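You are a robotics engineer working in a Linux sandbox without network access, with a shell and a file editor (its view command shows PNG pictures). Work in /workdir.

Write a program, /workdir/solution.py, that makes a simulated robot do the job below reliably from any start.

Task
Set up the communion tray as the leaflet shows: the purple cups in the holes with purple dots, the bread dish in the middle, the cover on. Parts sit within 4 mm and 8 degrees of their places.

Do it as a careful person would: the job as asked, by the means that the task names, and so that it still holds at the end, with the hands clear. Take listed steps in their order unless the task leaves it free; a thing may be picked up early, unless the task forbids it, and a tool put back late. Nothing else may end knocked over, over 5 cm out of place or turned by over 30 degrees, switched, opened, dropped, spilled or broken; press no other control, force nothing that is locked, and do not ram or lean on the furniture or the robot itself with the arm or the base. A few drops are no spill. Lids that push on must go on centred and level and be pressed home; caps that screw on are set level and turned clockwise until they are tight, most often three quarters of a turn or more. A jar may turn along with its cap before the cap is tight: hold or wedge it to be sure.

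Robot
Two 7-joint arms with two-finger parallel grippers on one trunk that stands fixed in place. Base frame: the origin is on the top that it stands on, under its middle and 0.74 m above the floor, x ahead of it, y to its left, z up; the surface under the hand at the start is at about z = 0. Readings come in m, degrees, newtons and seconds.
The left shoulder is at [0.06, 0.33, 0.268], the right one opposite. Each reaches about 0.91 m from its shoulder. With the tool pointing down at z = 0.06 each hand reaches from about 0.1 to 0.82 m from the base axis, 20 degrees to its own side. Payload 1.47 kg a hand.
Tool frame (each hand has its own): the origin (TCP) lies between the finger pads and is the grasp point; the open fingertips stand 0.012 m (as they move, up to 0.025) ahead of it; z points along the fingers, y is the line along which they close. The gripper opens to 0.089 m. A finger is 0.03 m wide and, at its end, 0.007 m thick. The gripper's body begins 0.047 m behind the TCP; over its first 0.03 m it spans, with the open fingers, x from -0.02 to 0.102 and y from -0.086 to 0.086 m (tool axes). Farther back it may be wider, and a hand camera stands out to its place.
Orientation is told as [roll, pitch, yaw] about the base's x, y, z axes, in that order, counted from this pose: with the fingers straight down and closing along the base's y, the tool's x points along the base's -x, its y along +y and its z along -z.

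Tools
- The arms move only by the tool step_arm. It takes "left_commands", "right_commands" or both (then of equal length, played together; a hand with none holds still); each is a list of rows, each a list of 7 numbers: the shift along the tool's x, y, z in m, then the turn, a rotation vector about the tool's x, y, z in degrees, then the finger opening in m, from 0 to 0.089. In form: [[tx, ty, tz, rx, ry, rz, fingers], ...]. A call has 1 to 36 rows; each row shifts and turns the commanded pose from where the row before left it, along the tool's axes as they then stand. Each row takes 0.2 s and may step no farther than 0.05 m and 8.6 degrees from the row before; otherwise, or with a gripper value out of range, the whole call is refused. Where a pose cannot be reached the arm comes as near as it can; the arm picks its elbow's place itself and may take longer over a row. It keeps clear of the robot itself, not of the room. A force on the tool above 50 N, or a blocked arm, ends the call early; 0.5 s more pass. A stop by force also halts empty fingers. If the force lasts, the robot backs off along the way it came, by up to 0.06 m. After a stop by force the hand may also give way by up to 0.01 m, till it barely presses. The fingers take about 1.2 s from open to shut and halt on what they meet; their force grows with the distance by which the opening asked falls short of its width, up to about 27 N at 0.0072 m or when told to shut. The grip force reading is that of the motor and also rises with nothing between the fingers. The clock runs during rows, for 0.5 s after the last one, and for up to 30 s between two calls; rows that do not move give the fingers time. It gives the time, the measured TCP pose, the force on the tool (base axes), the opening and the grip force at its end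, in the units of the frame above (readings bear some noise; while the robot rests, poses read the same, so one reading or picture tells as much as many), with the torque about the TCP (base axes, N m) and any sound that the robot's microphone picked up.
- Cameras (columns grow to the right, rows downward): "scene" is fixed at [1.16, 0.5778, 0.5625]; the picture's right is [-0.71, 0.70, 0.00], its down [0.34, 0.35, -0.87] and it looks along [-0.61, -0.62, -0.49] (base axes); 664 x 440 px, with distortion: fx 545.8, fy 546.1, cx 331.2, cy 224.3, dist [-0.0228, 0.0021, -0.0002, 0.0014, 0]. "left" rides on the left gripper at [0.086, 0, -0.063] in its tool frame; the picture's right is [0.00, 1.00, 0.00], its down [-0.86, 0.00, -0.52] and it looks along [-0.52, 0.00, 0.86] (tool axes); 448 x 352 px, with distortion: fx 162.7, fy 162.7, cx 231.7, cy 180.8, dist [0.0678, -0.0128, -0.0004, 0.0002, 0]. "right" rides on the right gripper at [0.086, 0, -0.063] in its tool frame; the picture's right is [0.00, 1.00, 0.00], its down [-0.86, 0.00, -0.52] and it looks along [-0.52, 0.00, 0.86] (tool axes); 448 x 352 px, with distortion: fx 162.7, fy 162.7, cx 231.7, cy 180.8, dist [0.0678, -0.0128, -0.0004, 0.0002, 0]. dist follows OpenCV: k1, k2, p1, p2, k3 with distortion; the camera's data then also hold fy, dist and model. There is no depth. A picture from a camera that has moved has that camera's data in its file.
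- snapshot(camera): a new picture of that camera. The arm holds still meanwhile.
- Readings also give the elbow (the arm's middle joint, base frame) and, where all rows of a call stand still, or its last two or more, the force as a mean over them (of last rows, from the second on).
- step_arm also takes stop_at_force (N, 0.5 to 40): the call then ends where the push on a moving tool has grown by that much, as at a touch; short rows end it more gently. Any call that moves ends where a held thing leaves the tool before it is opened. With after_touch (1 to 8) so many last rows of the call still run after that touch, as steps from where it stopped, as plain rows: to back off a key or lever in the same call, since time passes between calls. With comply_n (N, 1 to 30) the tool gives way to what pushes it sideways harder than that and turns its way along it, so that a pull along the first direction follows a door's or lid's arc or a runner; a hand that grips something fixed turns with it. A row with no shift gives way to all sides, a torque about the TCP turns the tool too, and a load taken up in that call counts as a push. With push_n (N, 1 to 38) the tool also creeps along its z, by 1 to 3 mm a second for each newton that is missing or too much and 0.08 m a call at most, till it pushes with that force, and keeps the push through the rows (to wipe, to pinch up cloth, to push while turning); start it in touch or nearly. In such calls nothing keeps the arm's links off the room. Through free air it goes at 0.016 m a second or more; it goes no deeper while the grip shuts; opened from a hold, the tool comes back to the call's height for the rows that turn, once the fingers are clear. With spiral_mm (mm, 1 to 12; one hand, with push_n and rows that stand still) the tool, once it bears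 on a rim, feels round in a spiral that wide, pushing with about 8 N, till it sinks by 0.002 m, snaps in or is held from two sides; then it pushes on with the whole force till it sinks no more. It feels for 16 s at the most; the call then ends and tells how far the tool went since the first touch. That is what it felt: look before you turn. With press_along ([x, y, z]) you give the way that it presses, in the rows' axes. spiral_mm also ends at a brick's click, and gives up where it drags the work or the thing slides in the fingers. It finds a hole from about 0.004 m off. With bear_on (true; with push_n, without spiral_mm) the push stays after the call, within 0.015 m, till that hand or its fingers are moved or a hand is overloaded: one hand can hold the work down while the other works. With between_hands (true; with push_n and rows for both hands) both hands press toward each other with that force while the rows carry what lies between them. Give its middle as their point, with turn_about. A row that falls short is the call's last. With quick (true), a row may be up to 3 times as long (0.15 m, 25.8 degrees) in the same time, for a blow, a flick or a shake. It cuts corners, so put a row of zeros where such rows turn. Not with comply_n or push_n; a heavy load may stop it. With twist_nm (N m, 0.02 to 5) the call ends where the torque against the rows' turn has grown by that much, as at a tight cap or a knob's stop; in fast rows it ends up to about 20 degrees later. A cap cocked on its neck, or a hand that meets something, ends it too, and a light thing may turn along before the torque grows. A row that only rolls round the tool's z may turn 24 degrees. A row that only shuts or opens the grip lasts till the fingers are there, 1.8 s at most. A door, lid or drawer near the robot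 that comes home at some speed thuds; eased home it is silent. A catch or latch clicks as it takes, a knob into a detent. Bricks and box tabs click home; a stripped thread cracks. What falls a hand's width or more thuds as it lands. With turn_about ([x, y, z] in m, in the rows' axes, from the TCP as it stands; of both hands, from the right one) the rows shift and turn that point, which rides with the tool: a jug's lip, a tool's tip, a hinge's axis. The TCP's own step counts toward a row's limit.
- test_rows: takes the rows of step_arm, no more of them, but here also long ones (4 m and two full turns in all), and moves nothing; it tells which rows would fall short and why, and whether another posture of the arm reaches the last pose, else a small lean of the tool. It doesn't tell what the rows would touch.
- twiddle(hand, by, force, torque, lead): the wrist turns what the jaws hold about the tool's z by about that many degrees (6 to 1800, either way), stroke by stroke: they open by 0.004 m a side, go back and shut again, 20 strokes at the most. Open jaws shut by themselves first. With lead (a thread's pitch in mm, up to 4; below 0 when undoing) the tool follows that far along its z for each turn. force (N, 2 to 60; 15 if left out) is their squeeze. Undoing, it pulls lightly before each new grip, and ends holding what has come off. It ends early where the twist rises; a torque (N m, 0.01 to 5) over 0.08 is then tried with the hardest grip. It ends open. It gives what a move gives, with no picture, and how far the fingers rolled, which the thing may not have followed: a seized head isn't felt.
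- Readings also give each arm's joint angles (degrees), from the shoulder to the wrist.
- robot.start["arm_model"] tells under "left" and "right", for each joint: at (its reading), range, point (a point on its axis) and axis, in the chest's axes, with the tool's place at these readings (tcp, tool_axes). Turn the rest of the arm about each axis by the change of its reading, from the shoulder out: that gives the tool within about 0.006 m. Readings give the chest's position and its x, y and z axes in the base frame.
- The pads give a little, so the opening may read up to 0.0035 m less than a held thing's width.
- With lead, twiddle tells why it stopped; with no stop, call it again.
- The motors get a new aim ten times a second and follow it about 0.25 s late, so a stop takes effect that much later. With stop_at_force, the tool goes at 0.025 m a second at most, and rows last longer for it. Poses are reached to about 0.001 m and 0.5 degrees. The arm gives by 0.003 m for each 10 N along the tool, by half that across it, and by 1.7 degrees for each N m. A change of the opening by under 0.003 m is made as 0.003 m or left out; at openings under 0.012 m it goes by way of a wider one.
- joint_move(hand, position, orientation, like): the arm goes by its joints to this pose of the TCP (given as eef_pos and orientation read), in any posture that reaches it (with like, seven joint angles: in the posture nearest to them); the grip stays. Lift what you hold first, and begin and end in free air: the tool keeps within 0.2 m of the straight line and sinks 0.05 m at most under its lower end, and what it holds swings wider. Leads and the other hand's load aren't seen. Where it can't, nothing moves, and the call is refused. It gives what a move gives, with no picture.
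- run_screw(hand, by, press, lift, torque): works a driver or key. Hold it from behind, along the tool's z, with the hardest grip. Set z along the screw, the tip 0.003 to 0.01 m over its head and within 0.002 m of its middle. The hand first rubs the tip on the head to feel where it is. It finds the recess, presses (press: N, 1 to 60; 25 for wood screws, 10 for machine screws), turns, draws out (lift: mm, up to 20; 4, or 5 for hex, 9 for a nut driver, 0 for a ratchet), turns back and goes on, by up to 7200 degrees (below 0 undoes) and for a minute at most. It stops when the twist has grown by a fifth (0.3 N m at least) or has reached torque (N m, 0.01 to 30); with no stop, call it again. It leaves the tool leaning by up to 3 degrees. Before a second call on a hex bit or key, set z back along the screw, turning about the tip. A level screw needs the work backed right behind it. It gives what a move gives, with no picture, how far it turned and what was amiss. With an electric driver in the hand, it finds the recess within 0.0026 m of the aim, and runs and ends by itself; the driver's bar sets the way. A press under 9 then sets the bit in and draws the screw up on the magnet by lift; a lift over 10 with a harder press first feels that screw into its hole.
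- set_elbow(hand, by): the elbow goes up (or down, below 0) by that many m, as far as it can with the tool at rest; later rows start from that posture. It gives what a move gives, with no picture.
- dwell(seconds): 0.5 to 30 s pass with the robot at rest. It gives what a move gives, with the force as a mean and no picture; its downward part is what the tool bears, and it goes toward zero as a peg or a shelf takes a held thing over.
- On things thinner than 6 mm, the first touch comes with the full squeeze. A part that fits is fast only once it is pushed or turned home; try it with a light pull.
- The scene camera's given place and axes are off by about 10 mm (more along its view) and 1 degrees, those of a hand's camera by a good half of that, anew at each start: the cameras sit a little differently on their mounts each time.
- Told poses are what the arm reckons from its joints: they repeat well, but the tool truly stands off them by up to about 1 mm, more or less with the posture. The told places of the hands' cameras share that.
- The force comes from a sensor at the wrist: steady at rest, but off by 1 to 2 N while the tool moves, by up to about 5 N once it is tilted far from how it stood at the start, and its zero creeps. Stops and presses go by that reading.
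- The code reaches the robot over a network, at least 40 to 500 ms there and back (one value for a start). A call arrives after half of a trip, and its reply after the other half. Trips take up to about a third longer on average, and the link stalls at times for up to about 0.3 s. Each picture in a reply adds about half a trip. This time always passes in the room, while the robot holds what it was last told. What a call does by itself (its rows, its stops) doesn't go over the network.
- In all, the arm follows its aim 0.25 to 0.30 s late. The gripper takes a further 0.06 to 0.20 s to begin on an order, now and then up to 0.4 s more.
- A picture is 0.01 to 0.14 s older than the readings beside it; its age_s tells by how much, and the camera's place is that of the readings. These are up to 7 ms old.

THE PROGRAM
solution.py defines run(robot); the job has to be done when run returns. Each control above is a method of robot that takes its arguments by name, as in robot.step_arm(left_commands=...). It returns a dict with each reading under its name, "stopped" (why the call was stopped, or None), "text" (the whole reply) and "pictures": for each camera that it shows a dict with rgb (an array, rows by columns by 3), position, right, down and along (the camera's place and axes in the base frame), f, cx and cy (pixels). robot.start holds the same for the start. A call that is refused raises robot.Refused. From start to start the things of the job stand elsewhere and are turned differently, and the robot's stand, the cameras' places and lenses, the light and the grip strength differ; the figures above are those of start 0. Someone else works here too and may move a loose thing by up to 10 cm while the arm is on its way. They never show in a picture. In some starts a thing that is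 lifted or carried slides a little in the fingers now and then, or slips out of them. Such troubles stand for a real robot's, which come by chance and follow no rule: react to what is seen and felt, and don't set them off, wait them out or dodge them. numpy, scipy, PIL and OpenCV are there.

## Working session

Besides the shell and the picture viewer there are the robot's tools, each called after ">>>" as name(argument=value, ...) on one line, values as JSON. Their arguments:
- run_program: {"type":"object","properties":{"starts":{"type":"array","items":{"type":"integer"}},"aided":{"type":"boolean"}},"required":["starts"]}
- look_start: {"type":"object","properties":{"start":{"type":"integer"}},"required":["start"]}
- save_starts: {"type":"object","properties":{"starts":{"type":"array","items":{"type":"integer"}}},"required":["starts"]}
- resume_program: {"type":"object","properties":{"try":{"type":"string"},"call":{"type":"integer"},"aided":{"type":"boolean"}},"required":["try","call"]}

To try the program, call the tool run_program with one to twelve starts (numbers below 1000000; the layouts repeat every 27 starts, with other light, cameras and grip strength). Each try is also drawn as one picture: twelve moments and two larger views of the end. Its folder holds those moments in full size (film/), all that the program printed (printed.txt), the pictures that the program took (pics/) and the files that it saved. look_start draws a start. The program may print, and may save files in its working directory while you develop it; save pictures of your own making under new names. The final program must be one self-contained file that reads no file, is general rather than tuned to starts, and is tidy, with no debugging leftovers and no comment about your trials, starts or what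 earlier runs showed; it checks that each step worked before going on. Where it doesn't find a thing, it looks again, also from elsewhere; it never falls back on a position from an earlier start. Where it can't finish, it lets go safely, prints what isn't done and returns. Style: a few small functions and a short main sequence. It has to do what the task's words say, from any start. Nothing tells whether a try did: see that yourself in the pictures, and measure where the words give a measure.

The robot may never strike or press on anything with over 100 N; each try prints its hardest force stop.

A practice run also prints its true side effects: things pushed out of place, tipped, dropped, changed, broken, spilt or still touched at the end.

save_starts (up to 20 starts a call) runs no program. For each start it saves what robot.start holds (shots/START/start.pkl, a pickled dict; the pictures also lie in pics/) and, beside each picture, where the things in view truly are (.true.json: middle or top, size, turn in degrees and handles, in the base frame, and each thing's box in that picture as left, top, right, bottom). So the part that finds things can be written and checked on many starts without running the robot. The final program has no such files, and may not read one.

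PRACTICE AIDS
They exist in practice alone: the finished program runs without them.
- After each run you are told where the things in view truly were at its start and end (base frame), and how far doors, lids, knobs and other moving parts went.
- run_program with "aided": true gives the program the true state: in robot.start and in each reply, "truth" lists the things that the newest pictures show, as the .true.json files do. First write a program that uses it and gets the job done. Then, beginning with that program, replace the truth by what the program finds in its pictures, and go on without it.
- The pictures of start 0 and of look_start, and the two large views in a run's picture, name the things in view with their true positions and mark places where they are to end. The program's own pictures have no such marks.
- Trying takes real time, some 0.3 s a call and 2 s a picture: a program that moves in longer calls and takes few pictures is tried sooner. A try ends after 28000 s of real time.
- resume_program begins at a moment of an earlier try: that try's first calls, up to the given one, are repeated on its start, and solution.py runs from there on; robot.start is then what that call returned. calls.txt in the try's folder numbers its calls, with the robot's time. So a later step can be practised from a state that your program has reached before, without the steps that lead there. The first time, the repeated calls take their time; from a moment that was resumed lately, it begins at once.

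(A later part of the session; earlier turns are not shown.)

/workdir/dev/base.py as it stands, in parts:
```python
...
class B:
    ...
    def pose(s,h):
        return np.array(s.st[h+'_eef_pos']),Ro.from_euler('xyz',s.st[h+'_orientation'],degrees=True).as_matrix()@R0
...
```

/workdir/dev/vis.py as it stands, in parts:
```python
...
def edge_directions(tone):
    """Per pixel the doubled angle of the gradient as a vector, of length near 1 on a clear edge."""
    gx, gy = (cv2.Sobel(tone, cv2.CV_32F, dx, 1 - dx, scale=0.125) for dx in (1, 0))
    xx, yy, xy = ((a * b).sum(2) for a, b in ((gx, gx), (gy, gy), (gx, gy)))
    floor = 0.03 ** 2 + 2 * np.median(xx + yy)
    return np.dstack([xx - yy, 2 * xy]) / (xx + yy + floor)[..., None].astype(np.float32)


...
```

View /workdir/v/a.png

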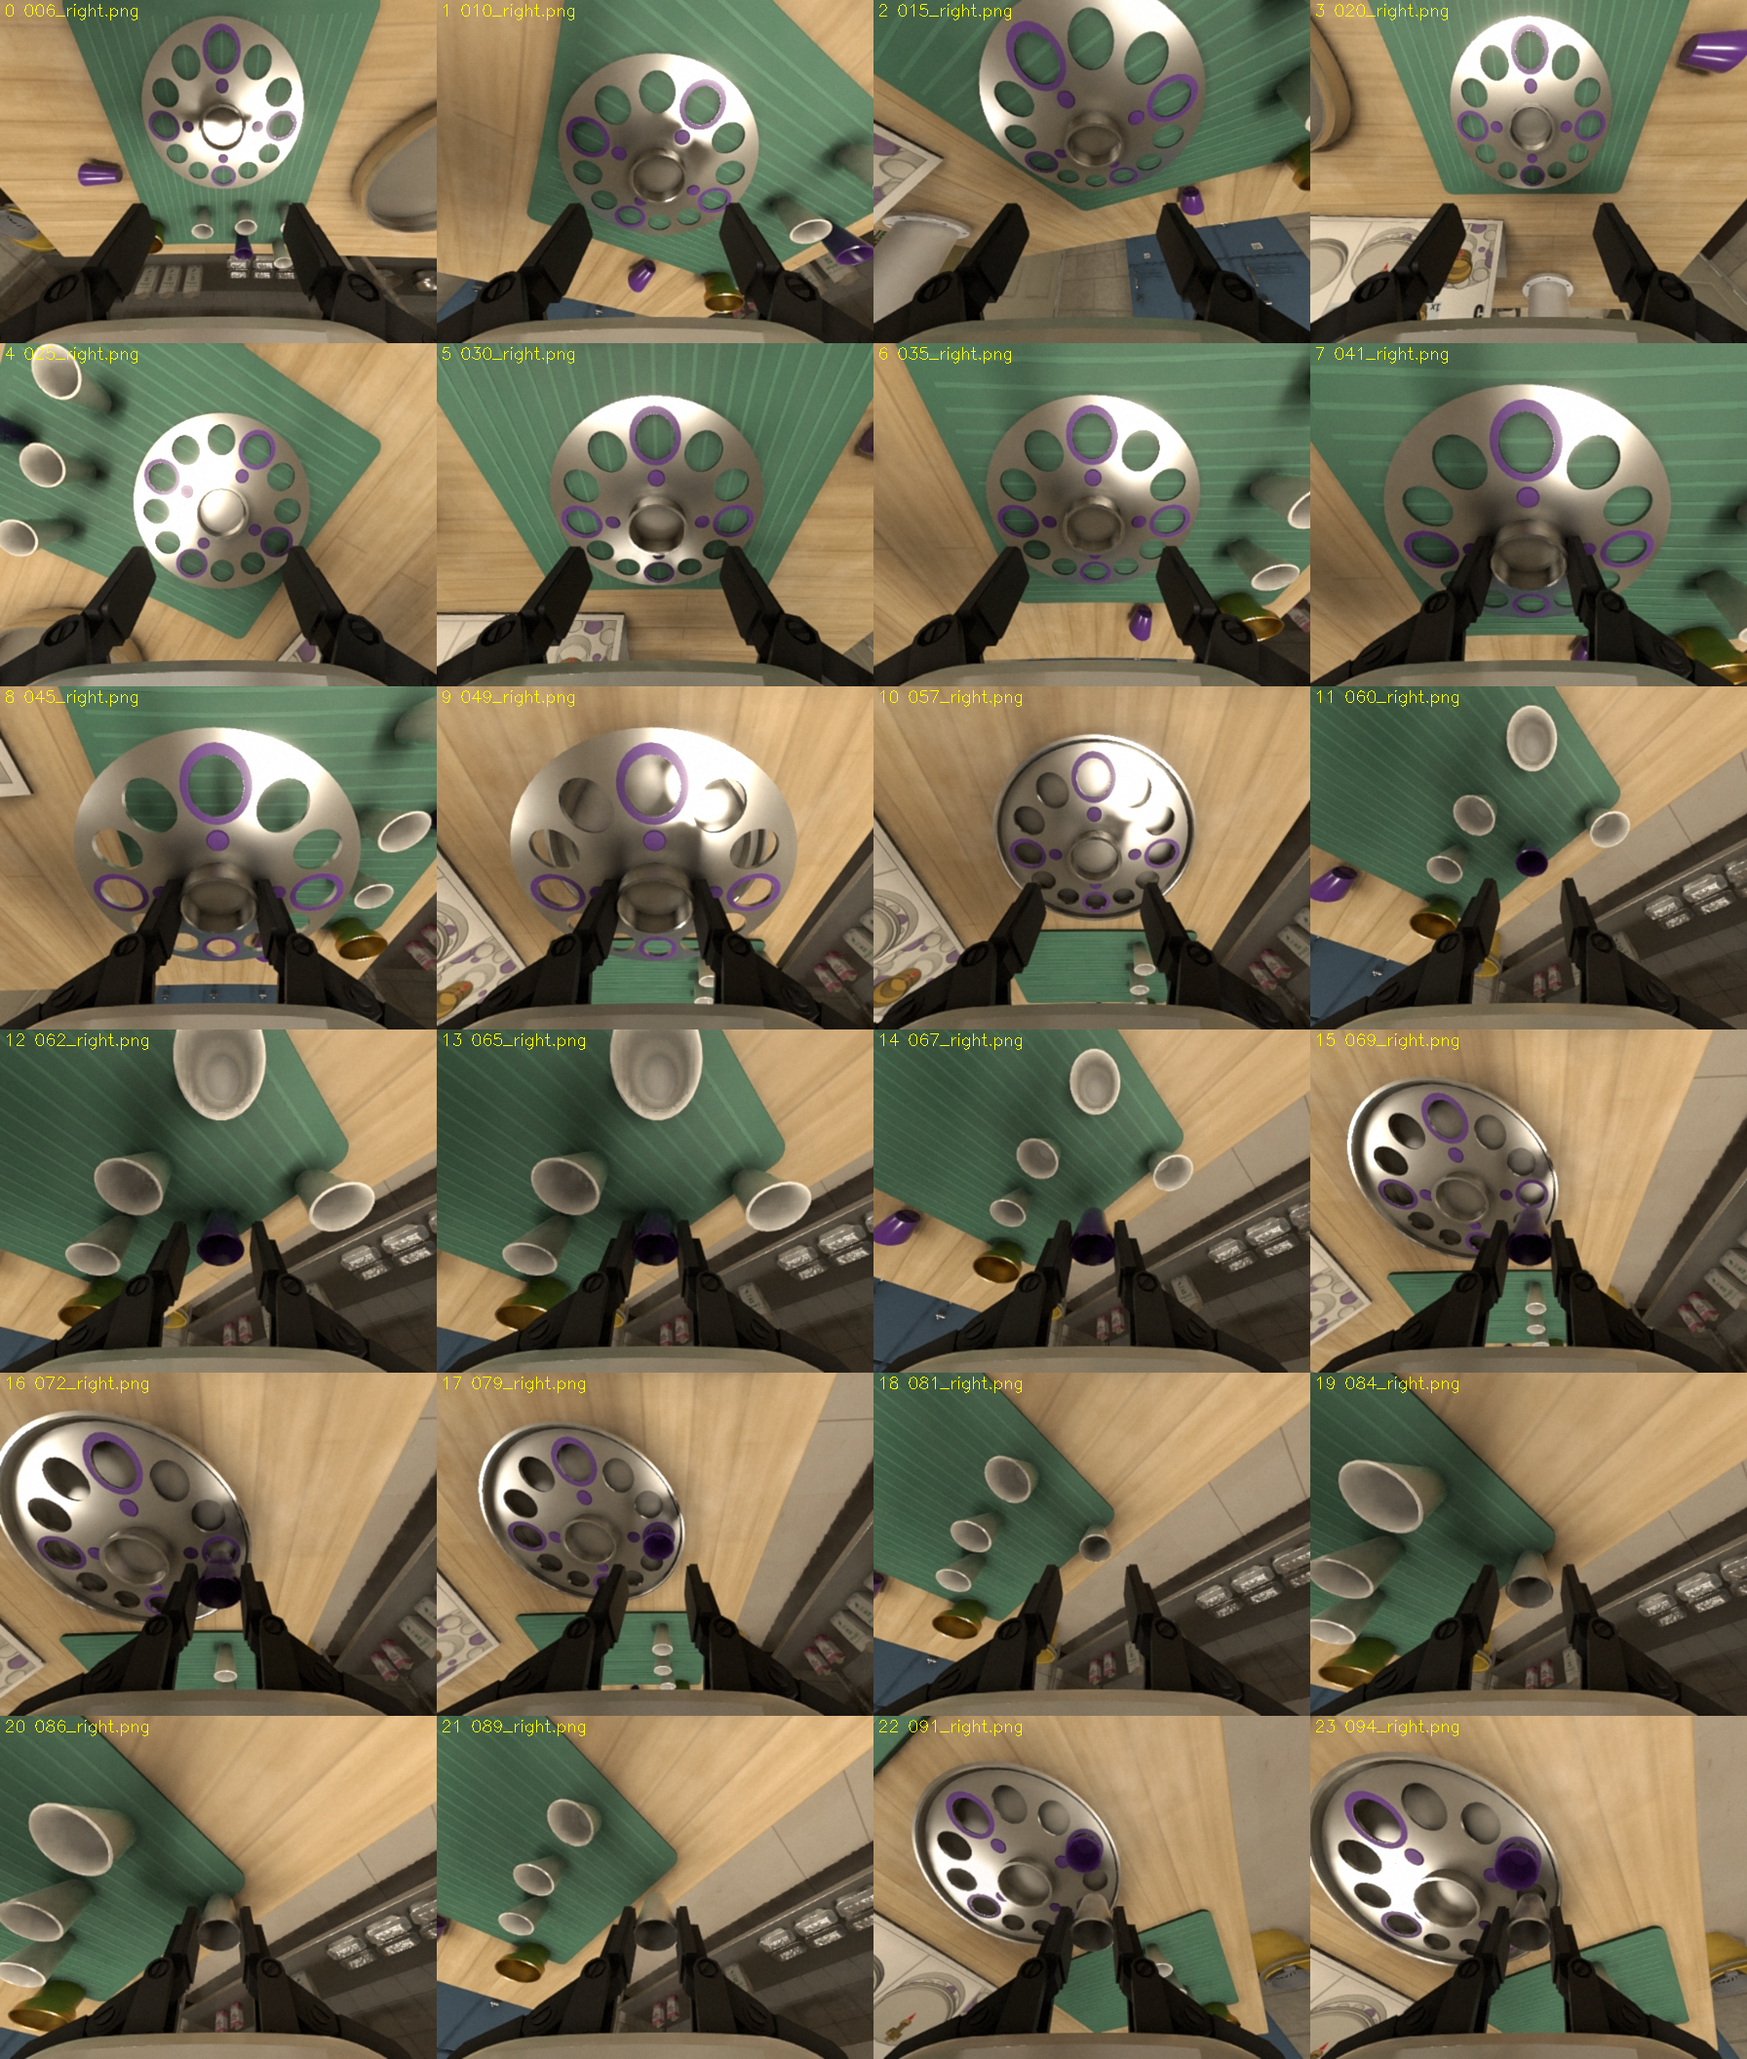

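```bash
cd /workdir/dev && cat > geo.py <<'E'
import itertools
from dataclasses import dataclass, replace

import cv2
import numpy as np
from scipy import ndimage
from scipy.spatial.transform import Rotation

UP = np.array([0.0, 0.0, 1.0])
FLAT = np.array([1.0, 1.0, 0.0])
DOWN_TOOL = np.diag([-1.0, 1.0, -1.0])


# ---------------------------------------------------------------- geometry

def length(v):
    return np.linalg.norm(v, axis=-1)


def unit(v):
    return v / np.maximum(length(v), 1e-12)[..., None]


def heading(degrees):
    a = np.radians(degrees)
    return np.stack([np.cos(a), np.sin(a), 0 * a], -1)


def bearing(v):
    return np.degrees(np.arctan2(v[1], v[0]))


def spin(degrees):
    return Rotation.from_rotvec(degrees, degrees=True).as_matrix()


def swing(axis):
    """Rotation vector, in degrees, of the shortest turn that takes the vertical to this axis."""
    across = np.cross(UP, axis)
    return unit(across + [1e-9, 0, 0]) * np.degrees(np.arctan2(length(across), axis[2]))


def tool_axes(yaw, lean=(0, 0, 0)):
    return spin(lean) @ spin(UP * yaw) @ DOWN_TOOL


def at_height(point, z):
    return np.array([point[0], point[1], z])


def circle(radius, height, count, centre=(0, 0)):
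    """Points and tangents of a level circle, as an array of count by 2 by 3."""
    angles = np.arange(count) * 360 / count
    return np.stack([at_height(centre, height) + radius * heading(angles), heading(angles + 90)], 1)


def segment(start, end, count):
    points = np.linspace(start, end, count + 2)[1:-1]
    return np.stack([points, 0 * points + unit(np.subtract(end, start))], 1)


def cone(foot, rim, height):
    """Outline of an open cone as seen from an eye; the origin is the middle of its rim."""
    top, bottom = circle(rim, 0, 40), circle(foot, -height, 24)

    def outline(eye):
        limit = rim + (rim - foot) / height * eye[2]
        lines = [ring[(unit(ring[:, 0] * FLAT) @ eye > limit) | open_side]
                 for ring, open_side in ((top, eye[2] > 0), (bottom, eye[2] < -height))]
        if length(eye * FLAT) > abs(limit):
            for half in np.array([1, -1]) * np.degrees(np.arccos(limit / length(eye * FLAT))):
                out = heading(bearing(eye) + half)
                lines.append(segment(foot * out - height * UP, rim * out, 12))
        return np.vstack(lines)
    return outline


@dataclass(eq=False)
class Part:
    """A thing's outline, as a function of the eye in its own frame, with its pose."""
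    outline: object
    pos: np.ndarray
    axes: np.ndarray

    def moved(self, shift, turn=(0, 0, 0)):
        return replace(self, pos=self.pos + shift, axes=spin(turn) @ self.axes)

    def point(self, local):
        return self.pos + local @ self.axes.T

    def lines(self, eye):
        return self.outline((eye - self.pos) @ self.axes)

    @property
    def axis(self):
        return self.axes[:, 2]

    @property
    def tilt(self):
        return length(swing(self.axis))
E
cat > vis2.py <<'E'


# ---------------------------------------------------------------- pictures

def told_axes(picture):
    return np.column_stack([picture["right"], picture["down"], picture["along"]])


def sample(image, uv):
    flat = np.clip(uv, -9, 9999).reshape(-1, 2).astype(np.float32)
    padded = np.zeros((len(flat) // 512 * 512 + 512, 2), np.float32)
    padded[:len(flat)] = flat
    out = cv2.remap(image, padded.reshape(-1, 512, 2), None, cv2.INTER_LINEAR, borderMode=cv2.BORDER_REPLICATE)
    return out.reshape(len(padded), -1)[:len(flat)].reshape(*uv.shape[:-1], *image.shape[2:])


def edge_directions(tone):
    """Per pixel the doubled angle of the gradient as a vector, of length near 1 on a clear edge."""
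    gx, gy = (cv2.Sobel(tone, cv2.CV_32F, dx, 1 - dx, scale=0.125) for dx in (1, 0))
    xx, yy, xy = ((a * b).sum(2) for a, b in ((gx, gx), (gy, gy), (gx, gy)))
    return np.dstack([xx - yy, 2 * xy]) / (xx + yy + 0.035 ** 2)[..., None]


def doubled(normal):
    x, y = normal[..., 0], normal[..., 1]
    return np.stack([x * x - y * y, 2 * x * y], -1)


class View:
    """One picture of a hand's camera. The mount is the camera's offset from the TCP and its twist."""

    def __init__(self, arm, picture):
        self.arm, self.picture = arm, picture
        self.tcp, self.tool, self.gap, self.told = arm.pos, arm.axes, arm.gap, told_axes(picture)
        rgb = picture["rgb"].astype(np.float32)
        self.tone = cv2.GaussianBlur(np.log(rgb + 30), (0, 0), 0.7)
        self.grain = edge_directions(self.tone)
        soft = np.log(cv2.GaussianBlur(rgb, (0, 0), 1.0) + 8)
        self.hue = np.dstack([soft[..., 0] - soft[..., 1], soft[..., 2] - soft[..., 1]])
        self.place(arm.mount)

    def place(self, mount):
        self.eye, self.axes = self.tcp + self.told @ mount[:3], self.told @ spin(mount[3:])

    def project(self, points):
        local = (points - self.eye) @ self.axes
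        depth = np.maximum(local[..., 2], 1e-3)
        x, y = local[..., 0] / depth, local[..., 1] / depth
        p = self.picture
        k1, k2, p1, p2 = p["dist"][:4]
        r2 = np.minimum(x * x + y * y, 4)
        gain = 1 + k1 * r2 + k2 * r2 * r2
        return np.stack([p["f"] * (x * gain + 2 * p1 * x * y + p2 * (r2 + 2 * x * x)) + p["cx"],
                         p["fy"] * (y * gain + 2 * p2 * x * y + p1 * (r2 + 2 * y * y)) + p["cy"]], -1)

    def shows(self, points, uv):
        """Which points lie in the picture and not behind the fingers."""
        rows, columns = self.tone.shape[:2]
        inside = (uv[..., 0] > 3) & (uv[..., 0] < columns - 4) & (uv[..., 1] > 3) & (uv[..., 1] < rows - 60)
        eye, ray = (self.eye - self.tcp) @ self.tool, (points - self.eye) @ self.tool
        share = np.minimum((eye[0] - 0.015) / np.maximum(-ray[..., 0], 1e-6), 1)
        crossing = eye + share[..., None] * ray
        beside = np.abs(crossing[..., 1]) > self.gap / 2 * np.where(ray[..., 2] < 0.11, 1, 0.6) - 0.001
        return inside & ~((share < 1) & (crossing[..., 2] < 0.028) & beside)

    def trace(self, part, lines):
        """Pixels, normals and weights of a part's outline; the weight is zero where it is out of sight."""
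        points, tangents = part.point(lines[:, 0]), lines[:, 1] @ part.axes.T
        uv = self.project(points)
        along = unit(self.project(points + 1e-4 * tangents) - uv)
        foreshortening = length(np.cross(tangents, unit(points - self.eye)))
        return uv, along[:, ::-1] * [1, -1], foreshortening * self.shows(points, uv)

    def edges(self, part, reach):
        """Pairs the part's outline with the strongest edge within reach pixels across it."""
        lines = part.lines(self.eye)
        uv, normal, weight = self.trace(part, lines)
        steps = np.arange(-reach - 0.5, reach + 0.6, 0.25)
        profile = sample(self.tone, uv[:, None] + steps[:, None] * normal[:, None])
        rise, steps = length(profile[:, 4:] - profile[:, :-4]), steps[2:-2]
        rise = ndimage.gaussian_filter1d(rise, 1.5, axis=1)
        peaks = rise * (rise == ndimage.maximum_filter1d(rise, 3, axis=1))
        peaks[:, [0, -1]] = 0
        best = (np.minimum(peaks, 0.25) * np.exp(-(steps / reach) ** 2)).argmax(1)
        weight = weight * np.clip(peaks[np.arange(len(uv)), best] / 0.05 - 0.4, 0, 1)
        return lines[:, 0], uv + steps[best, None] * normal, normal, weight


def support(views, part):
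    """How well the pictures bear out the part's outline: near 0 for not at all, 1 at the best."""
    total, count = 0, 4
    for view in views:
        uv, normal, weight = view.trace(part, part.lines(view.eye))
        total += weight @ (sample(view.grain, uv) * doubled(normal)).sum(1)
        count += weight.sum()
    return total / count


def fit(views, part, slack, reaches=(4, 3, 2, 2, 1.5), mount_slack=(0, 0)):
    """Moves the part, within the slack (level shift, height, tilt, yaw), onto the edges in the pictures."""
    scale = np.repeat([*slack, *mount_slack], [2, 1, 2, 1, 3, 3])
    free, arm = np.eye(12)[scale > 0] * scale, views[0].arm
    mount, state = arm.mount, np.zeros(len(free))

    def posed(state):
        change = state @ free
        if any(mount_slack):
            arm.mount = mount + change[6:]
            for view in views:
                view.place(arm.mount)
        return part.moved(change[:3], change[3:6])

    def misses(state):
        now = posed(state)
        return np.concatenate([((view.project(now.point(points)) - uv) * normal).sum(1)
                               for view, (points, uv, normal, _) in zip(views, pairs)])

    for reach in reaches:
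        now = posed(state)
        pairs = [view.edges(now, reach) for view in views]
        miss, trust = misses(state), np.concatenate([pair[3] for pair in pairs])
        slopes = np.column_stack([misses(state + step) - miss for step in 0.01 * np.eye(len(free))]) / 0.01
        step = 0 * state
        for softness in (reach, reach / 2, reach / 3):
            weighted = slopes.T * trust / (1 + ((miss + slopes @ step) / softness) ** 2)
            step = -np.linalg.solve(weighted @ slopes + np.eye(len(free)), weighted @ miss + state)
        state = state + step
    return posed(state)
E
cat > dv.py <<'E'
import pickle,glob,sys,os
import numpy as np, cv2
from scipy.spatial.transform import Rotation
np.set_printoptions(precision=4,suppress=True,linewidth=200)
class FakeArm:
    def __init__(s,st,name): s.st,s.name=st,name; s.side=1 if name=='left' else -1
    pos=property(lambda s:np.array(s.st[s.name+'_eef_pos']))
    axes=property(lambda s:Rotation.from_euler('xyz',s.st[s.name+'_orientation'],degrees=True).as_matrix()@np.diag([-1.,1,-1]))
    gap=property(lambda s:s.st[s.name+'_finger_gap'])
def load(run,S):
    """views of a logged run; S is the namespace of the solution"""
    L=pickle.load(open(glob.glob(f'/workdir/runs/{run}/log.pkl')[0],'rb'))
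    st=dict(L[0][2]); arms={h:FakeArm(st,h) for h in('left','right')}
    for h,a in arms.items():
        p=st['pictures'][h]; a.mount=np.r_[S['told_axes'](p).T@(p['position']-a.pos),0,0,0]
    V=[]
    for i,(name,k,out) in enumerate(L[1:],1):
        if name=='snapshot':
            if k['camera']!='scene':
                v=S['View'](arms[k['camera']],out['pictures'][k['camera']]); v.truth=out.get('truth'); v.call=i; V.append(v)
        elif name=='mount':
            arms[k].mount=out
        elif name not in('test_rows','note'): st.update(out)
    return V,arms,L[0][2].get('truth')
def draw(view,parts,zoom=4,half=None,gain=1):
    im=cv2.resize(np.clip(view.picture['rgb'][...,::-1]*float(gain),0,255).astype(np.uint8),None,fx=zoom,fy=zoom,interpolation=cv2.INTER_CUBIC)
    for p in parts:
        uv,n,w=view.trace(p,p.lines(view.eye))
        for q,k in zip(uv,w):
            if abs(q).max()<3000: cv2.circle(im,tuple(np.round((q+.5)*zoom-.5).astype(int)),1,(0,0,255) if k>0 else (255,128,0),-1)
    if half:
        c=(view.project(parts[0].point(np.array([0,0,-.012])))+.5)*zoom
        im=cv2.getRectSubPix(im,(2*half*zoom,2*half*zoom),tuple(map(float,np.clip(c,0,[448*zoom-1,352*zoom-1]))))
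    return im
def sheet(ims,cols,name='a'):
    ims=list(ims)
    while len(ims)%cols: ims.append(ims[0]*0)
    cv2.imwrite(f'/workdir/v/{name}.png',np.vstack([np.hstack(ims[k:k+cols]) for k in range(0,len(ims),cols)]))
E
cat > t5.py <<'E'
from dv import *
import time
exec(open('geo.py').read()+open('vis2.py').read())
def insert_lines():
    c=[circle(.0925,0,72)]
    for k in range(12):
        u=heading(30.*k)
        c+=[circle(.0138,0,20,.07*u)] if k%3 else [circle(.018,0,28,.07*u),circle(.0069,0,12,.042*u)]
    return np.vstack(c)
IL=insert_lines()
mounts={}
for s in (0,4,13,19):
    V,arms,T=load(f'007_start{s}',globals())
    tn=lambda n:[o for o in T if o['name']==n]
    o=tn('cup insert')[0]; p=at_height(o['centre'],.009)
    VR=[v for v in V if v.arm.name=='right']; m0=arms['right'].mount
    ins=Part(lambda e:IL,p,spin(UP*o['yaw']))
    t=time.time()
    vs=[VR[0]]
    ins=fit(vs,ins,(.02,.02,2,5),(12,10,8,6,4,3,2))
    for v in VR[6:10]:
        v.place(arms['right'].mount); vs.append(v)
        ins=fit(vs,ins,(.02,.02,2,5),(8,6,4,3,2,2),(.01,1))
        print('   ',(ins.pos-p)*1000,support([v],ins))
    print(s,'insert',(ins.pos-p)*1000,ins.tilt,bearing(ins.axes[:,0]),o['yaw'],'mount',(arms['right'].mount-m0)*[1000,1000,1000,1,1,1],time.time()-t)
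    mounts[s,'right']=arms['right'].mount
    # left: from the true places
    L=[circle(.0153,o['foot_top_z'][1],40,o['centre']) for o in tn('communion cup') if o['centre'][1]>0 and o['tilt']==0]+[circle(.097,.028,100,tn('communion tray')[0]['centre'])]
    L=np.vstack(L); VL=[v for v in V if v.arm.name=='left']; m0=arms['left'].mount
    P=Part(lambda e:L,np.zeros(3),np.eye(3))
    best=None
    for d in itertools.product((-.008,0,.008),repeat=3):
        arms['left'].mount=m0+np.r_[d,0,0,0]
        vs=VL[1:5]+VL[9:]+VL[7:9]
        fit(vs,P,(0,0,0,0),(8,6,4,3,2,2,1.5),(.01,1)); sc=support(vs,P)
        if best is None or sc>best[0]: best=(sc,arms['left'].mount)
    print(s,'left',best[0],(best[1]-m0)*[1000,1000,1000,1,1,1]); mounts[s,'left']=best[1]
pickle.dump(mounts,open('mounts.pkl','wb'))
E
python3 t5.py
```

```text
    [-2.0717 -5.0467 -8.7689] 0.8864672424733139
    [-0.5403 -1.6866 -1.9288] 0.8771234930944927
    [-0.4073 -0.1466  0.8689] 0.8921452561812602
    [-0.5395 -0.2073  0.6789] 0.8962147906914993
0 insert [-0.5395 -0.2073  0.6789] 0.23847303000085812 -49.444947108178695 -49.0 mount [-3.4724  2.531  -9.4816 -0.0734 -0.6566  0.1923] 0.13723349571228027
0 left 0.7703916983237843 [ 2.499  -5.2628 -1.476  -0.7397  0.4407 -0.0299]
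    [ 2.368   3.4355 13.4621] 0.9022018896191747
    [ 1.3467 -1.0061 -1.5593] 0.8901293287312694
    [ 1.0322 -0.1769  0.1727] 0.9080749114524456
    [ 1.0074 -0.0517  0.0739] 0.9189587559293987
4 insert [ 1.0074 -0.0517  0.0739] 0.23652564769452633 -4.73946219652982 -5.0 mount [-0.5415 -6.7514 12.8673  1.2223  0.5129  0.103 ] 0.13671135902404785
4 left 0.8519212983721672 [ 0.0389 -1.6193  4.2575 -0.0097 -0.1725 -0.1621]
    [-1.7549  2.3853  3.9209] 0.9153535705731713
    [-1.0102  5.3537  8.9647] 0.885575976185582
    [-0.977   2.1094  2.7256] 0.5059824026813894
    [-0.7089  0.4055 -0.3396] 0.9161355754567407
13 insert [-0.7089  0.4055 -0.3396] 0.2914892267194217 79.10960832661586 80.0 mount [ 2.0042  0.0467  4.9162 -0.0932 -0.1889  0.237 ] 0.13153719902038574
13 left 0.7913377833768702 [-6.0695  7.0687 14.5476  0.0275  0.4336 -0.2435]
    [-1.9436 -4.2497 -8.5674] 0.8520214834668658
    [-0.8194 -1.7539 -3.8321] 0.8489649633467705
    [-0.9385  0.3441  0.2272] 0.8768410846805493
    [-0.7668  0.4737  0.3347] 0.871123082549588
19 insert [-0.7668  0.4737  0.3347] 0.24727819462273884 -96.01935673423161 -96.0 mount [-1.7779  5.278  -8.7622 -0.62   -0.5486  0.4466] 0.13438105583190918
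19 left 0.8391969072002966 [-0.5691 -0.3971 -2.6833 -0.2094  0.0326 -0.131 ]
```

```bash
cd /workdir/dev && cat > t6.py <<'E'
from dv import *
exec(open('geo.py').read()+open('vis2.py').read())
mounts=pickle.load(open('mounts.pkl','rb'))
def get(s):
    V,arms,T=load(f'007_start{s}',globals())
    for h in arms: arms[h].mount=mounts[s,h]
    for v in V: v.place(v.arm.mount)
    return V,T
def near(V,p,r): return [v for v in V if length((v.eye-p)*FLAT)<r and v.shows(p,v.project(p)) and v.arm.side*p[1]>0]
if __name__=='__main__':
  ims=[]
  for s in (0,4,13,19):
    V,T=get(s)
    for o in T:
        c=np.array(o['centre'])
        if o['name']=='communion cup' and o['tilt']>30:
            vs=near(V,c,.25); out=[]
            for foot,rim in itertools.product((.0105,.011,.0115,.012,.0125,.013),(.0155,.016)):
                cand=[]
                for b in range(0,360,20):
                    ax=spin(swing(unit(heading(b)+.1*UP)))
                    P=fit(vs,Part(cone(foot,rim,.038),c+.019*ax[:,2],ax),(.005,.002,3,15)); cand.append((support(vs,P),P))
                sc,P=max(cand,key=lambda a:a[0]); out.append((sc,foot,rim,P))
            sc,foot,rim,P=max(out,key=lambda a:a[0])
            print(s,'lying',c,[round(a[0],2) for a in out],foot,rim,(P.pos-.019*P.axis-c)*1000,P.tilt,bearing(P.axis)); ims+=[draw(v,[P],4,37) for v in vs[:3]]
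        if o['name']=='bread dish':
            vs=near(V,c,.13); out=[]
            for foot,rim in itertools.product((.018,.02,.021,.022,.023,.024,.025),(.027,.028)):
                P=fit(vs,Part(cone(foot,rim,.032),c+.016*UP,np.eye(3)),(.005,.004,10,0),(6,4,3,2,2,1.5)); out.append((support(vs,P),foot,rim,P))
            sc,foot,rim,P=max(out,key=lambda a:a[0])
            print(s,'dish',c,[round(a[0],2) for a in out],foot,rim,(P.pos-.016*P.axis-c)*1000,P.tilt,o['tilt']); ims+=[draw(v,[P],4,37) for v in vs[-3:]]
  sheet(ims,6)
E
python3 t6.py
```

```text
0 lying [0.731 0.223 0.012] [np.float64(0.69), np.float64(0.67), np.float64(0.68), np.float64(0.65), np.float64(0.67), np.float64(0.62), np.float64(0.63), np.float64(0.6), np.float64(0.61), np.float64(0.58), np.float64(0.59), np.float64(0.56)] 0.0105 0.0155 [-1.3216  1.8084 -0.1178] 85.5403879400186 -3.3172823233808733
0 dish [ 0.669 -0.439  0.02 ] [np.float64(0.92), np.float64(0.87), np.float64(0.9), np.float64(0.86), np.float64(0.91), np.float64(0.86), np.float64(0.9), np.float64(0.85), np.float64(0.89), np.float64(0.85), np.float64(0.86), np.float64(0.84), np.float64(0.86), np.float64(0.82)] 0.018 0.027 [ 0.389   0.8544 -1.2277] 15.939077746109616 12
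4 dish [ 0.597 -0.445  0.02 ] [np.float64(0.92), np.float64(0.86), np.float64(0.91), np.float64(0.86), np.float64(0.92), np.float64(0.86), np.float64(0.91), np.float64(0.84), np.float64(0.91), np.float64(0.85), np.float64(0.89), np.float64(0.82), np.float64(0.87), np.float64(0.81)] 0.018 0.027 [ 1.9786  0.9894 -0.5378] 15.544154186306338 12
13 lying [ 0.733 -0.217  0.012] [np.float64(0.72), np.float64(0.7), np.float64(0.71), np.float64(0.68), np.float64(0.71), np.float64(0.67), np.float64(0.7), np.float64(0.67), np.float64(0.69), np.float64(0.67), np.float64(0.68), np.float64(0.64)] 0.0105 0.0155 [-0.7201 -0.8584  0.0781] 85.24948246769803 2.7476844033436763
13 lying [ 0.729 -0.402  0.012] [np.float64(0.56), np.float64(0.55), np.float64(0.55), np.float64(0.53), np.float64(0.52), np.float64(0.5), np.float64(0.5), np.float64(0.5), np.float64(0.53), np.float64(0.52), np.float64(0.53), np.float64(0.52)] 0.0105 0.0155 [-1.6027  0.0729 -0.7266] 87.26890731674787 -13.052406005792843
13 lying [0.721 0.328 0.013] [np.float64(0.76), np.float64(0.75), np.float64(0.73), np.float64(0.72), np.float64(0.7), np.float64(0.69), np.float64(0.69), np.float64(0.67), np.float64(0.7), np.float64(0.66), np.float64(0.69), np.float64(0.65)] 0.0105 0.0155 [1.9297 0.6566 0.0905] 84.73177676206359 23.8961808551069
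13 dish [ 0.671 -0.463  0.016] [np.float64(0.94), np.float64(0.9), np.float64(0.94), np.float64(0.9), np.float64(0.94), np.float64(0.89), np.float64(0.94), np.float64(0.87), np.float64(0.93), np.float64(0.9), np.float64(0.92), np.float64(0.88), np.float64(0.9), np.float64(0.87)] 0.018 0.027 [ 0.1173  0.6859 -2.4128] 3.5882842950376377 0
19 lying [ 0.599 -0.46   0.013] [np.float64(0.56), np.float64(0.54), np.float64(0.55), np.float64(0.53), np.float64(0.53), np.float64(0.51), np.float64(0.51), np.float64(0.49), np.float64(0.49), np.float64(0.46), np.float64(0.46), np.float64(0.44)] 0.0105 0.0155 [-1.0864  0.7633 -1.0364] 83.65490979374354 -67.1739722706752
19 dish [ 0.636 -0.446  0.02 ] [np.float64(0.89), np.float64(0.84), np.float64(0.88), np.float64(0.84), np.float64(0.88), np.float64(0.84), np.float64(0.88), np.float64(0.84), np.float64(0.87), np.float64(0.8), np.float64(0.84), np.float64(0.8), np.float64(0.82), np.float64(0.79)] 0.018 0.027 [-0.7839  1.9288 -1.895 ] 15.92978961605558 11
```

View /workdir/v/a.png

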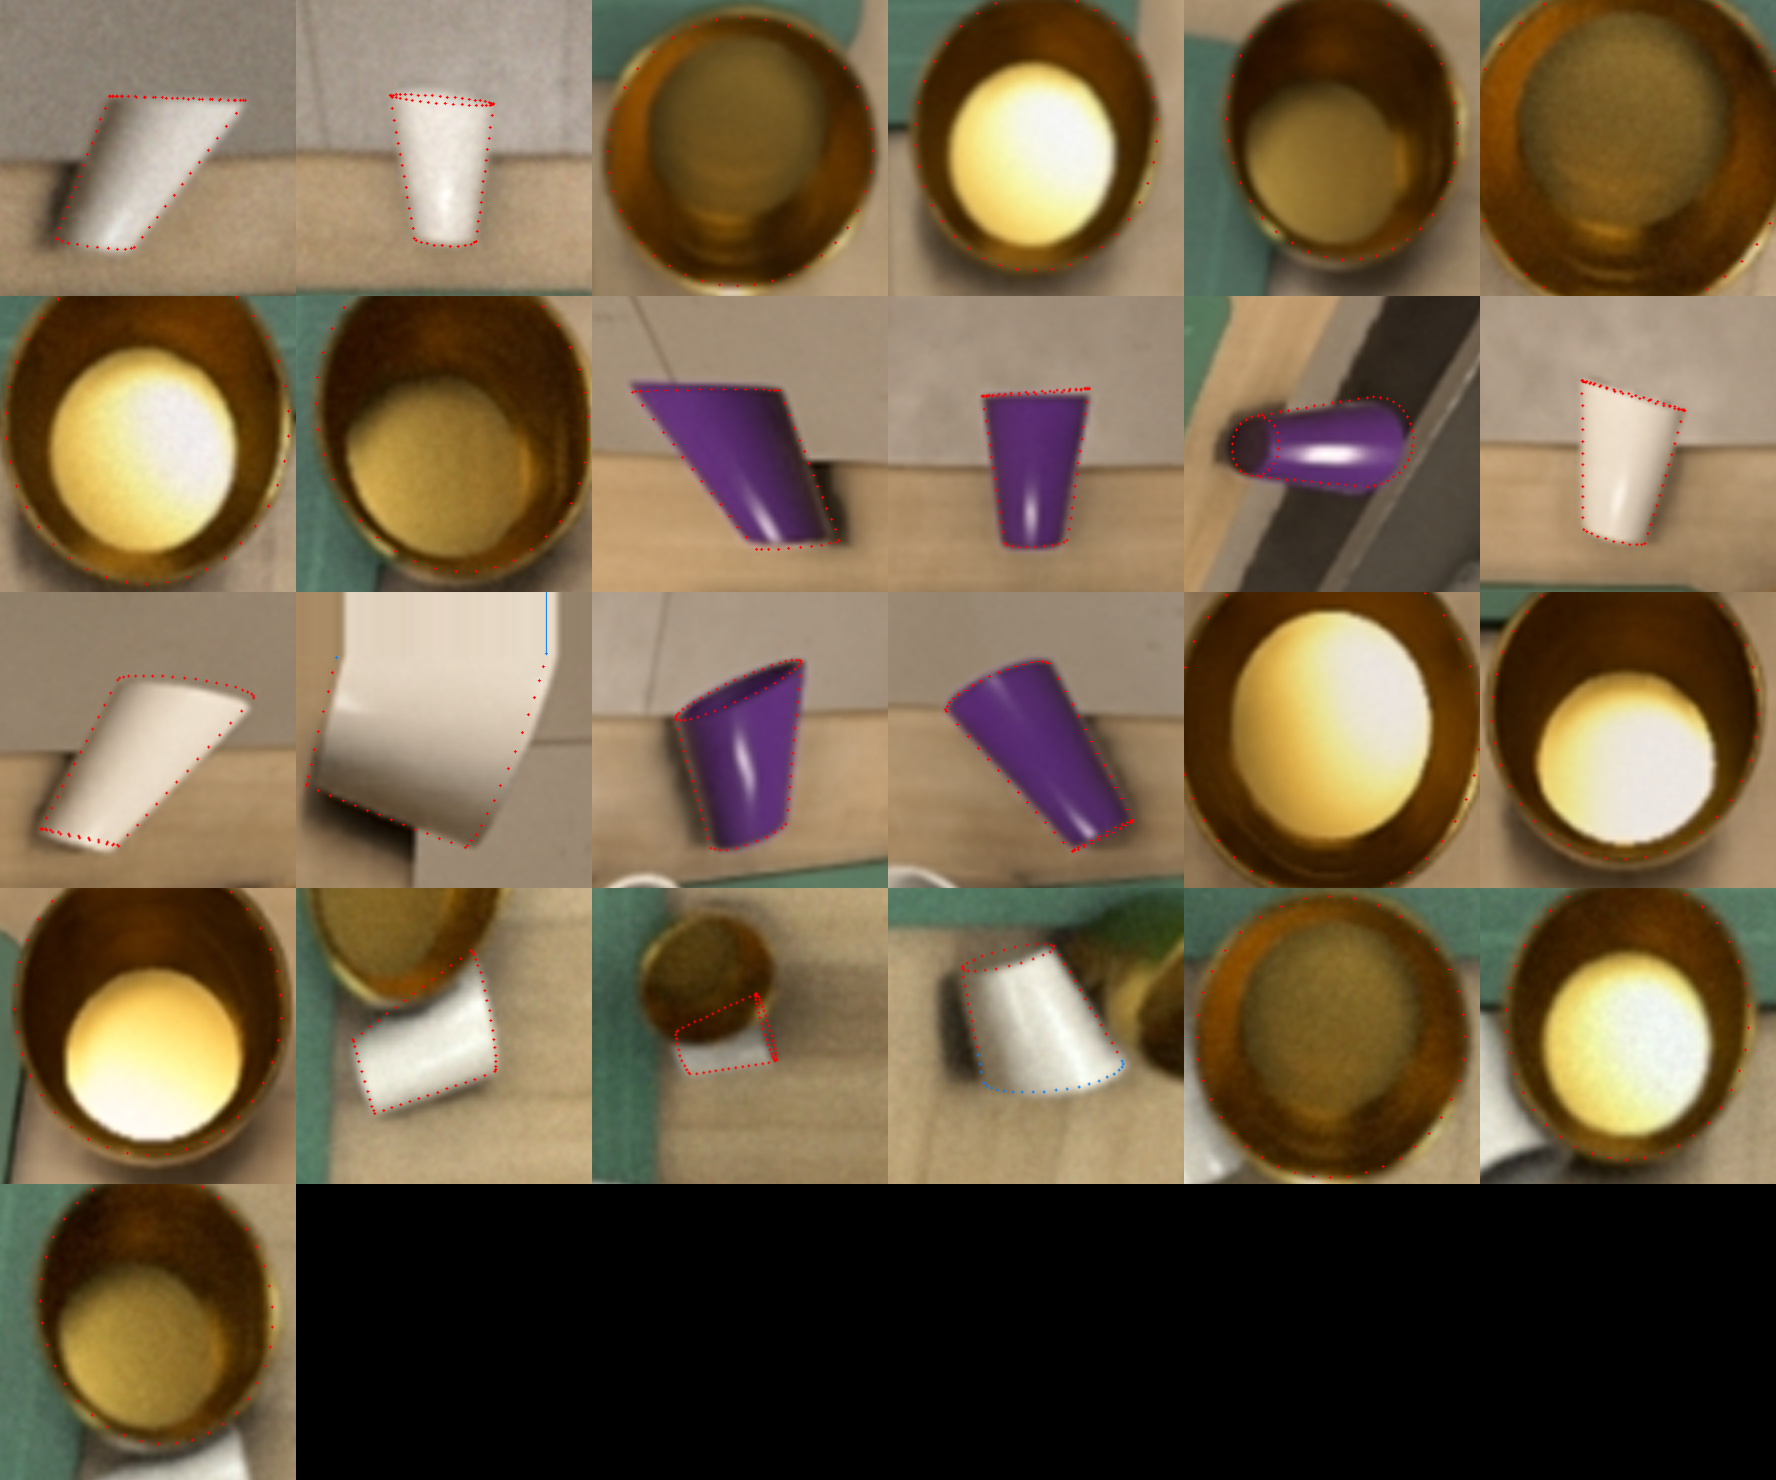

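```bash
cd /workdir/dev && cat > t7.py <<'E'
from t6 import *
def bowl(foot,rim,h,fr,fz):
    c=cone(foot,rim,h); fl=circle(fr,-fz,32)
    def o(eye):
        q=fl[:,0]+(eye-fl[:,0])*(fz/(eye[2]+fz))
        return np.vstack([c(eye),fl[length(q)<rim-.002]])
    return o
D=[(s,*get(s)) for s in (0,4,13,19)]
for rim in (.0265,.027,.028):
 for fr,fz in itertools.product((.019,.02,.021,.022),(.028,.030)):
  r=[]
  for s,V,T in D:
    o=[o for o in T if o['name']=='bread dish'][0]; c=np.array(o['centre']); vs=near(V,c,.13)
    P=fit(vs,Part(bowl(.022,rim,.032,fr,fz),c+.016*UP,np.eye(3)),(.005,.004,10,0),(6,4,3,2,2,1.5))
    r.append([support(vs,P),*((P.pos-.016*P.axis-c)*1000),P.tilt-o['tilt']])
  r=np.array(r); print(rim,fr,fz,r.mean(0).round(2),r[:,-1].round(1))
ims=[]
for s,V,T in D[:3]:
    o=[o for o in T if o['name']=='tray cover'][0]; c=np.array(o['centre']); print(o)
    P=Part(lambda e:np.vstack([circle(.1025,-.052,120),circle(.1025,-.04,120),segment([-.018,0,.04],[.018,0,.04],8),segment([0,0,0],[0,0,.052],12),circle(.0045,.052,8)]),c,spin(UP*o['yaw']))
    ims+=[draw(v,[P],2) for v in V[21:24] if v is not V[23]]
sheet(ims,2)
E
python3 t7.py
```

```text
0.0265 0.019 0.028 [ 0.83 -0.06 -0.54 -0.13 -1.63] [-5.6 -3.7  5.2 -2.4]
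0.0265 0.019 0.03 [ 0.83  0.12 -0.6   0.04 -1.7 ] [-6.2 -3.4  5.3 -2.5]
0.0265 0.02 0.028 [ 0.87 -0.14 -0.33 -0.07 -1.79] [-3.5 -3.4  2.5 -2.8]
0.0265 0.02 0.03 [ 0.85  0.02 -0.36 -0.41 -2.29] [-4.  -3.9  2.6 -3.9]
0.0265 0.021 0.028 [ 0.88 -0.07  0.21 -0.59 -0.26] [-1.5 -1.2  1.5  0.1]
0.0265 0.021 0.03 [ 0.88  0.04 -0.05 -0.47 -1.37] [-2.4 -3.1  0.8 -0.8]
0.0265 0.022 0.028 [ 0.87 -0.02  0.35 -1.32  0.33] [-0.6 -0.3  2.4 -0.1]
0.0265 0.022 0.03 [ 0.88 -0.02  0.34 -0.85  0.07] [-0.9 -0.4  1.6 -0. ]
0.027 0.019 0.028 [ 0.84  0.5   0.19 -2.19 -1.99] [-5.2 -3.6  4.5 -3.7]
0.027 0.019 0.03 [ 0.83  0.75  0.05 -2.11 -2.08] [-5.9 -3.3  5.1 -4.2]
0.027 0.02 0.028 [ 0.86  0.16  0.1  -2.15 -3.33] [-6.  -5.3  2.7 -4.6]
0.027 0.02 0.03 [ 0.85  0.43  0.1  -2.12 -3.3 ] [-6.2 -5.9  3.6 -4.7]
0.027 0.021 0.028 [ 0.87  0.05  0.02 -1.41 -0.08] [-0.8 -1.2  0.5  1.2]
0.027 0.021 0.03 [ 0.87  0.14 -0.08 -1.35 -1.75] [-1.7 -4.7  1.2 -1.9]
0.027 0.022 0.028 [ 0.87  0.08  0.34 -2.29  0.63] [0.2 0.8 1.2 0.3]
0.027 0.022 0.03 [ 0.88  0.11  0.21 -1.57  0.53] [-0.1  0.8  0.8  0.5]
0.028 0.019 0.028 [ 0.77  0.83  0.52 -4.61 -4.66] [ -7.1 -10.9   6.6  -7.2]
0.028 0.019 0.03 [ 0.76  0.69  0.56 -4.46 -2.76] [-4.6 -9.3  8.1 -5.2]
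0.028 0.02 0.028 [ 0.8   0.53  0.42 -4.1  -5.4 ] [-8.9 -8.6  4.4 -8.4]
0.028 0.02 0.03 [ 0.79  0.63  0.5  -4.19 -5.33] [-8.9 -9.3  5.4 -8.5]
0.028 0.021 0.028 [ 0.83  0.25  0.29 -3.88 -4.34] [-5.2 -5.8  2.1 -8.5]
0.028 0.021 0.03 [ 0.81  0.47  0.3  -3.97 -4.77] [-4.9 -7.5  2.9 -9.5]
0.028 0.022 0.028 [ 0.84  0.38  0.62 -4.1  -0.87] [-1.1 -5.7  2.3  0.9]
0.028 0.022 0.03 [ 0.84  0.34  0.38 -3.92 -2.04] [-2.8 -5.6  1.4 -1.2]
{'name': 'tray cover', 'centre': [0.462, 0.238, 0.058], 'size': [0.205, 0.205, 0.104], 'yaw': 90.0, 'tilt': 0, 'foot_top_z': [0.006, 0.11]}
{'name': 'tray cover', 'centre': [0.46, 0.253, 0.058], 'size': [0.205, 0.205, 0.104], 'yaw': 87.0, 'tilt': 0, 'foot_top_z': [0.006, 0.11]}
{'name': 'tray cover', 'centre': [0.441, 0.284, 0.058], 'size': [0.205, 0.205, 0.104], 'yaw': 5.0, 'tilt': 0, 'foot_top_z': [0.006, 0.11]}
```

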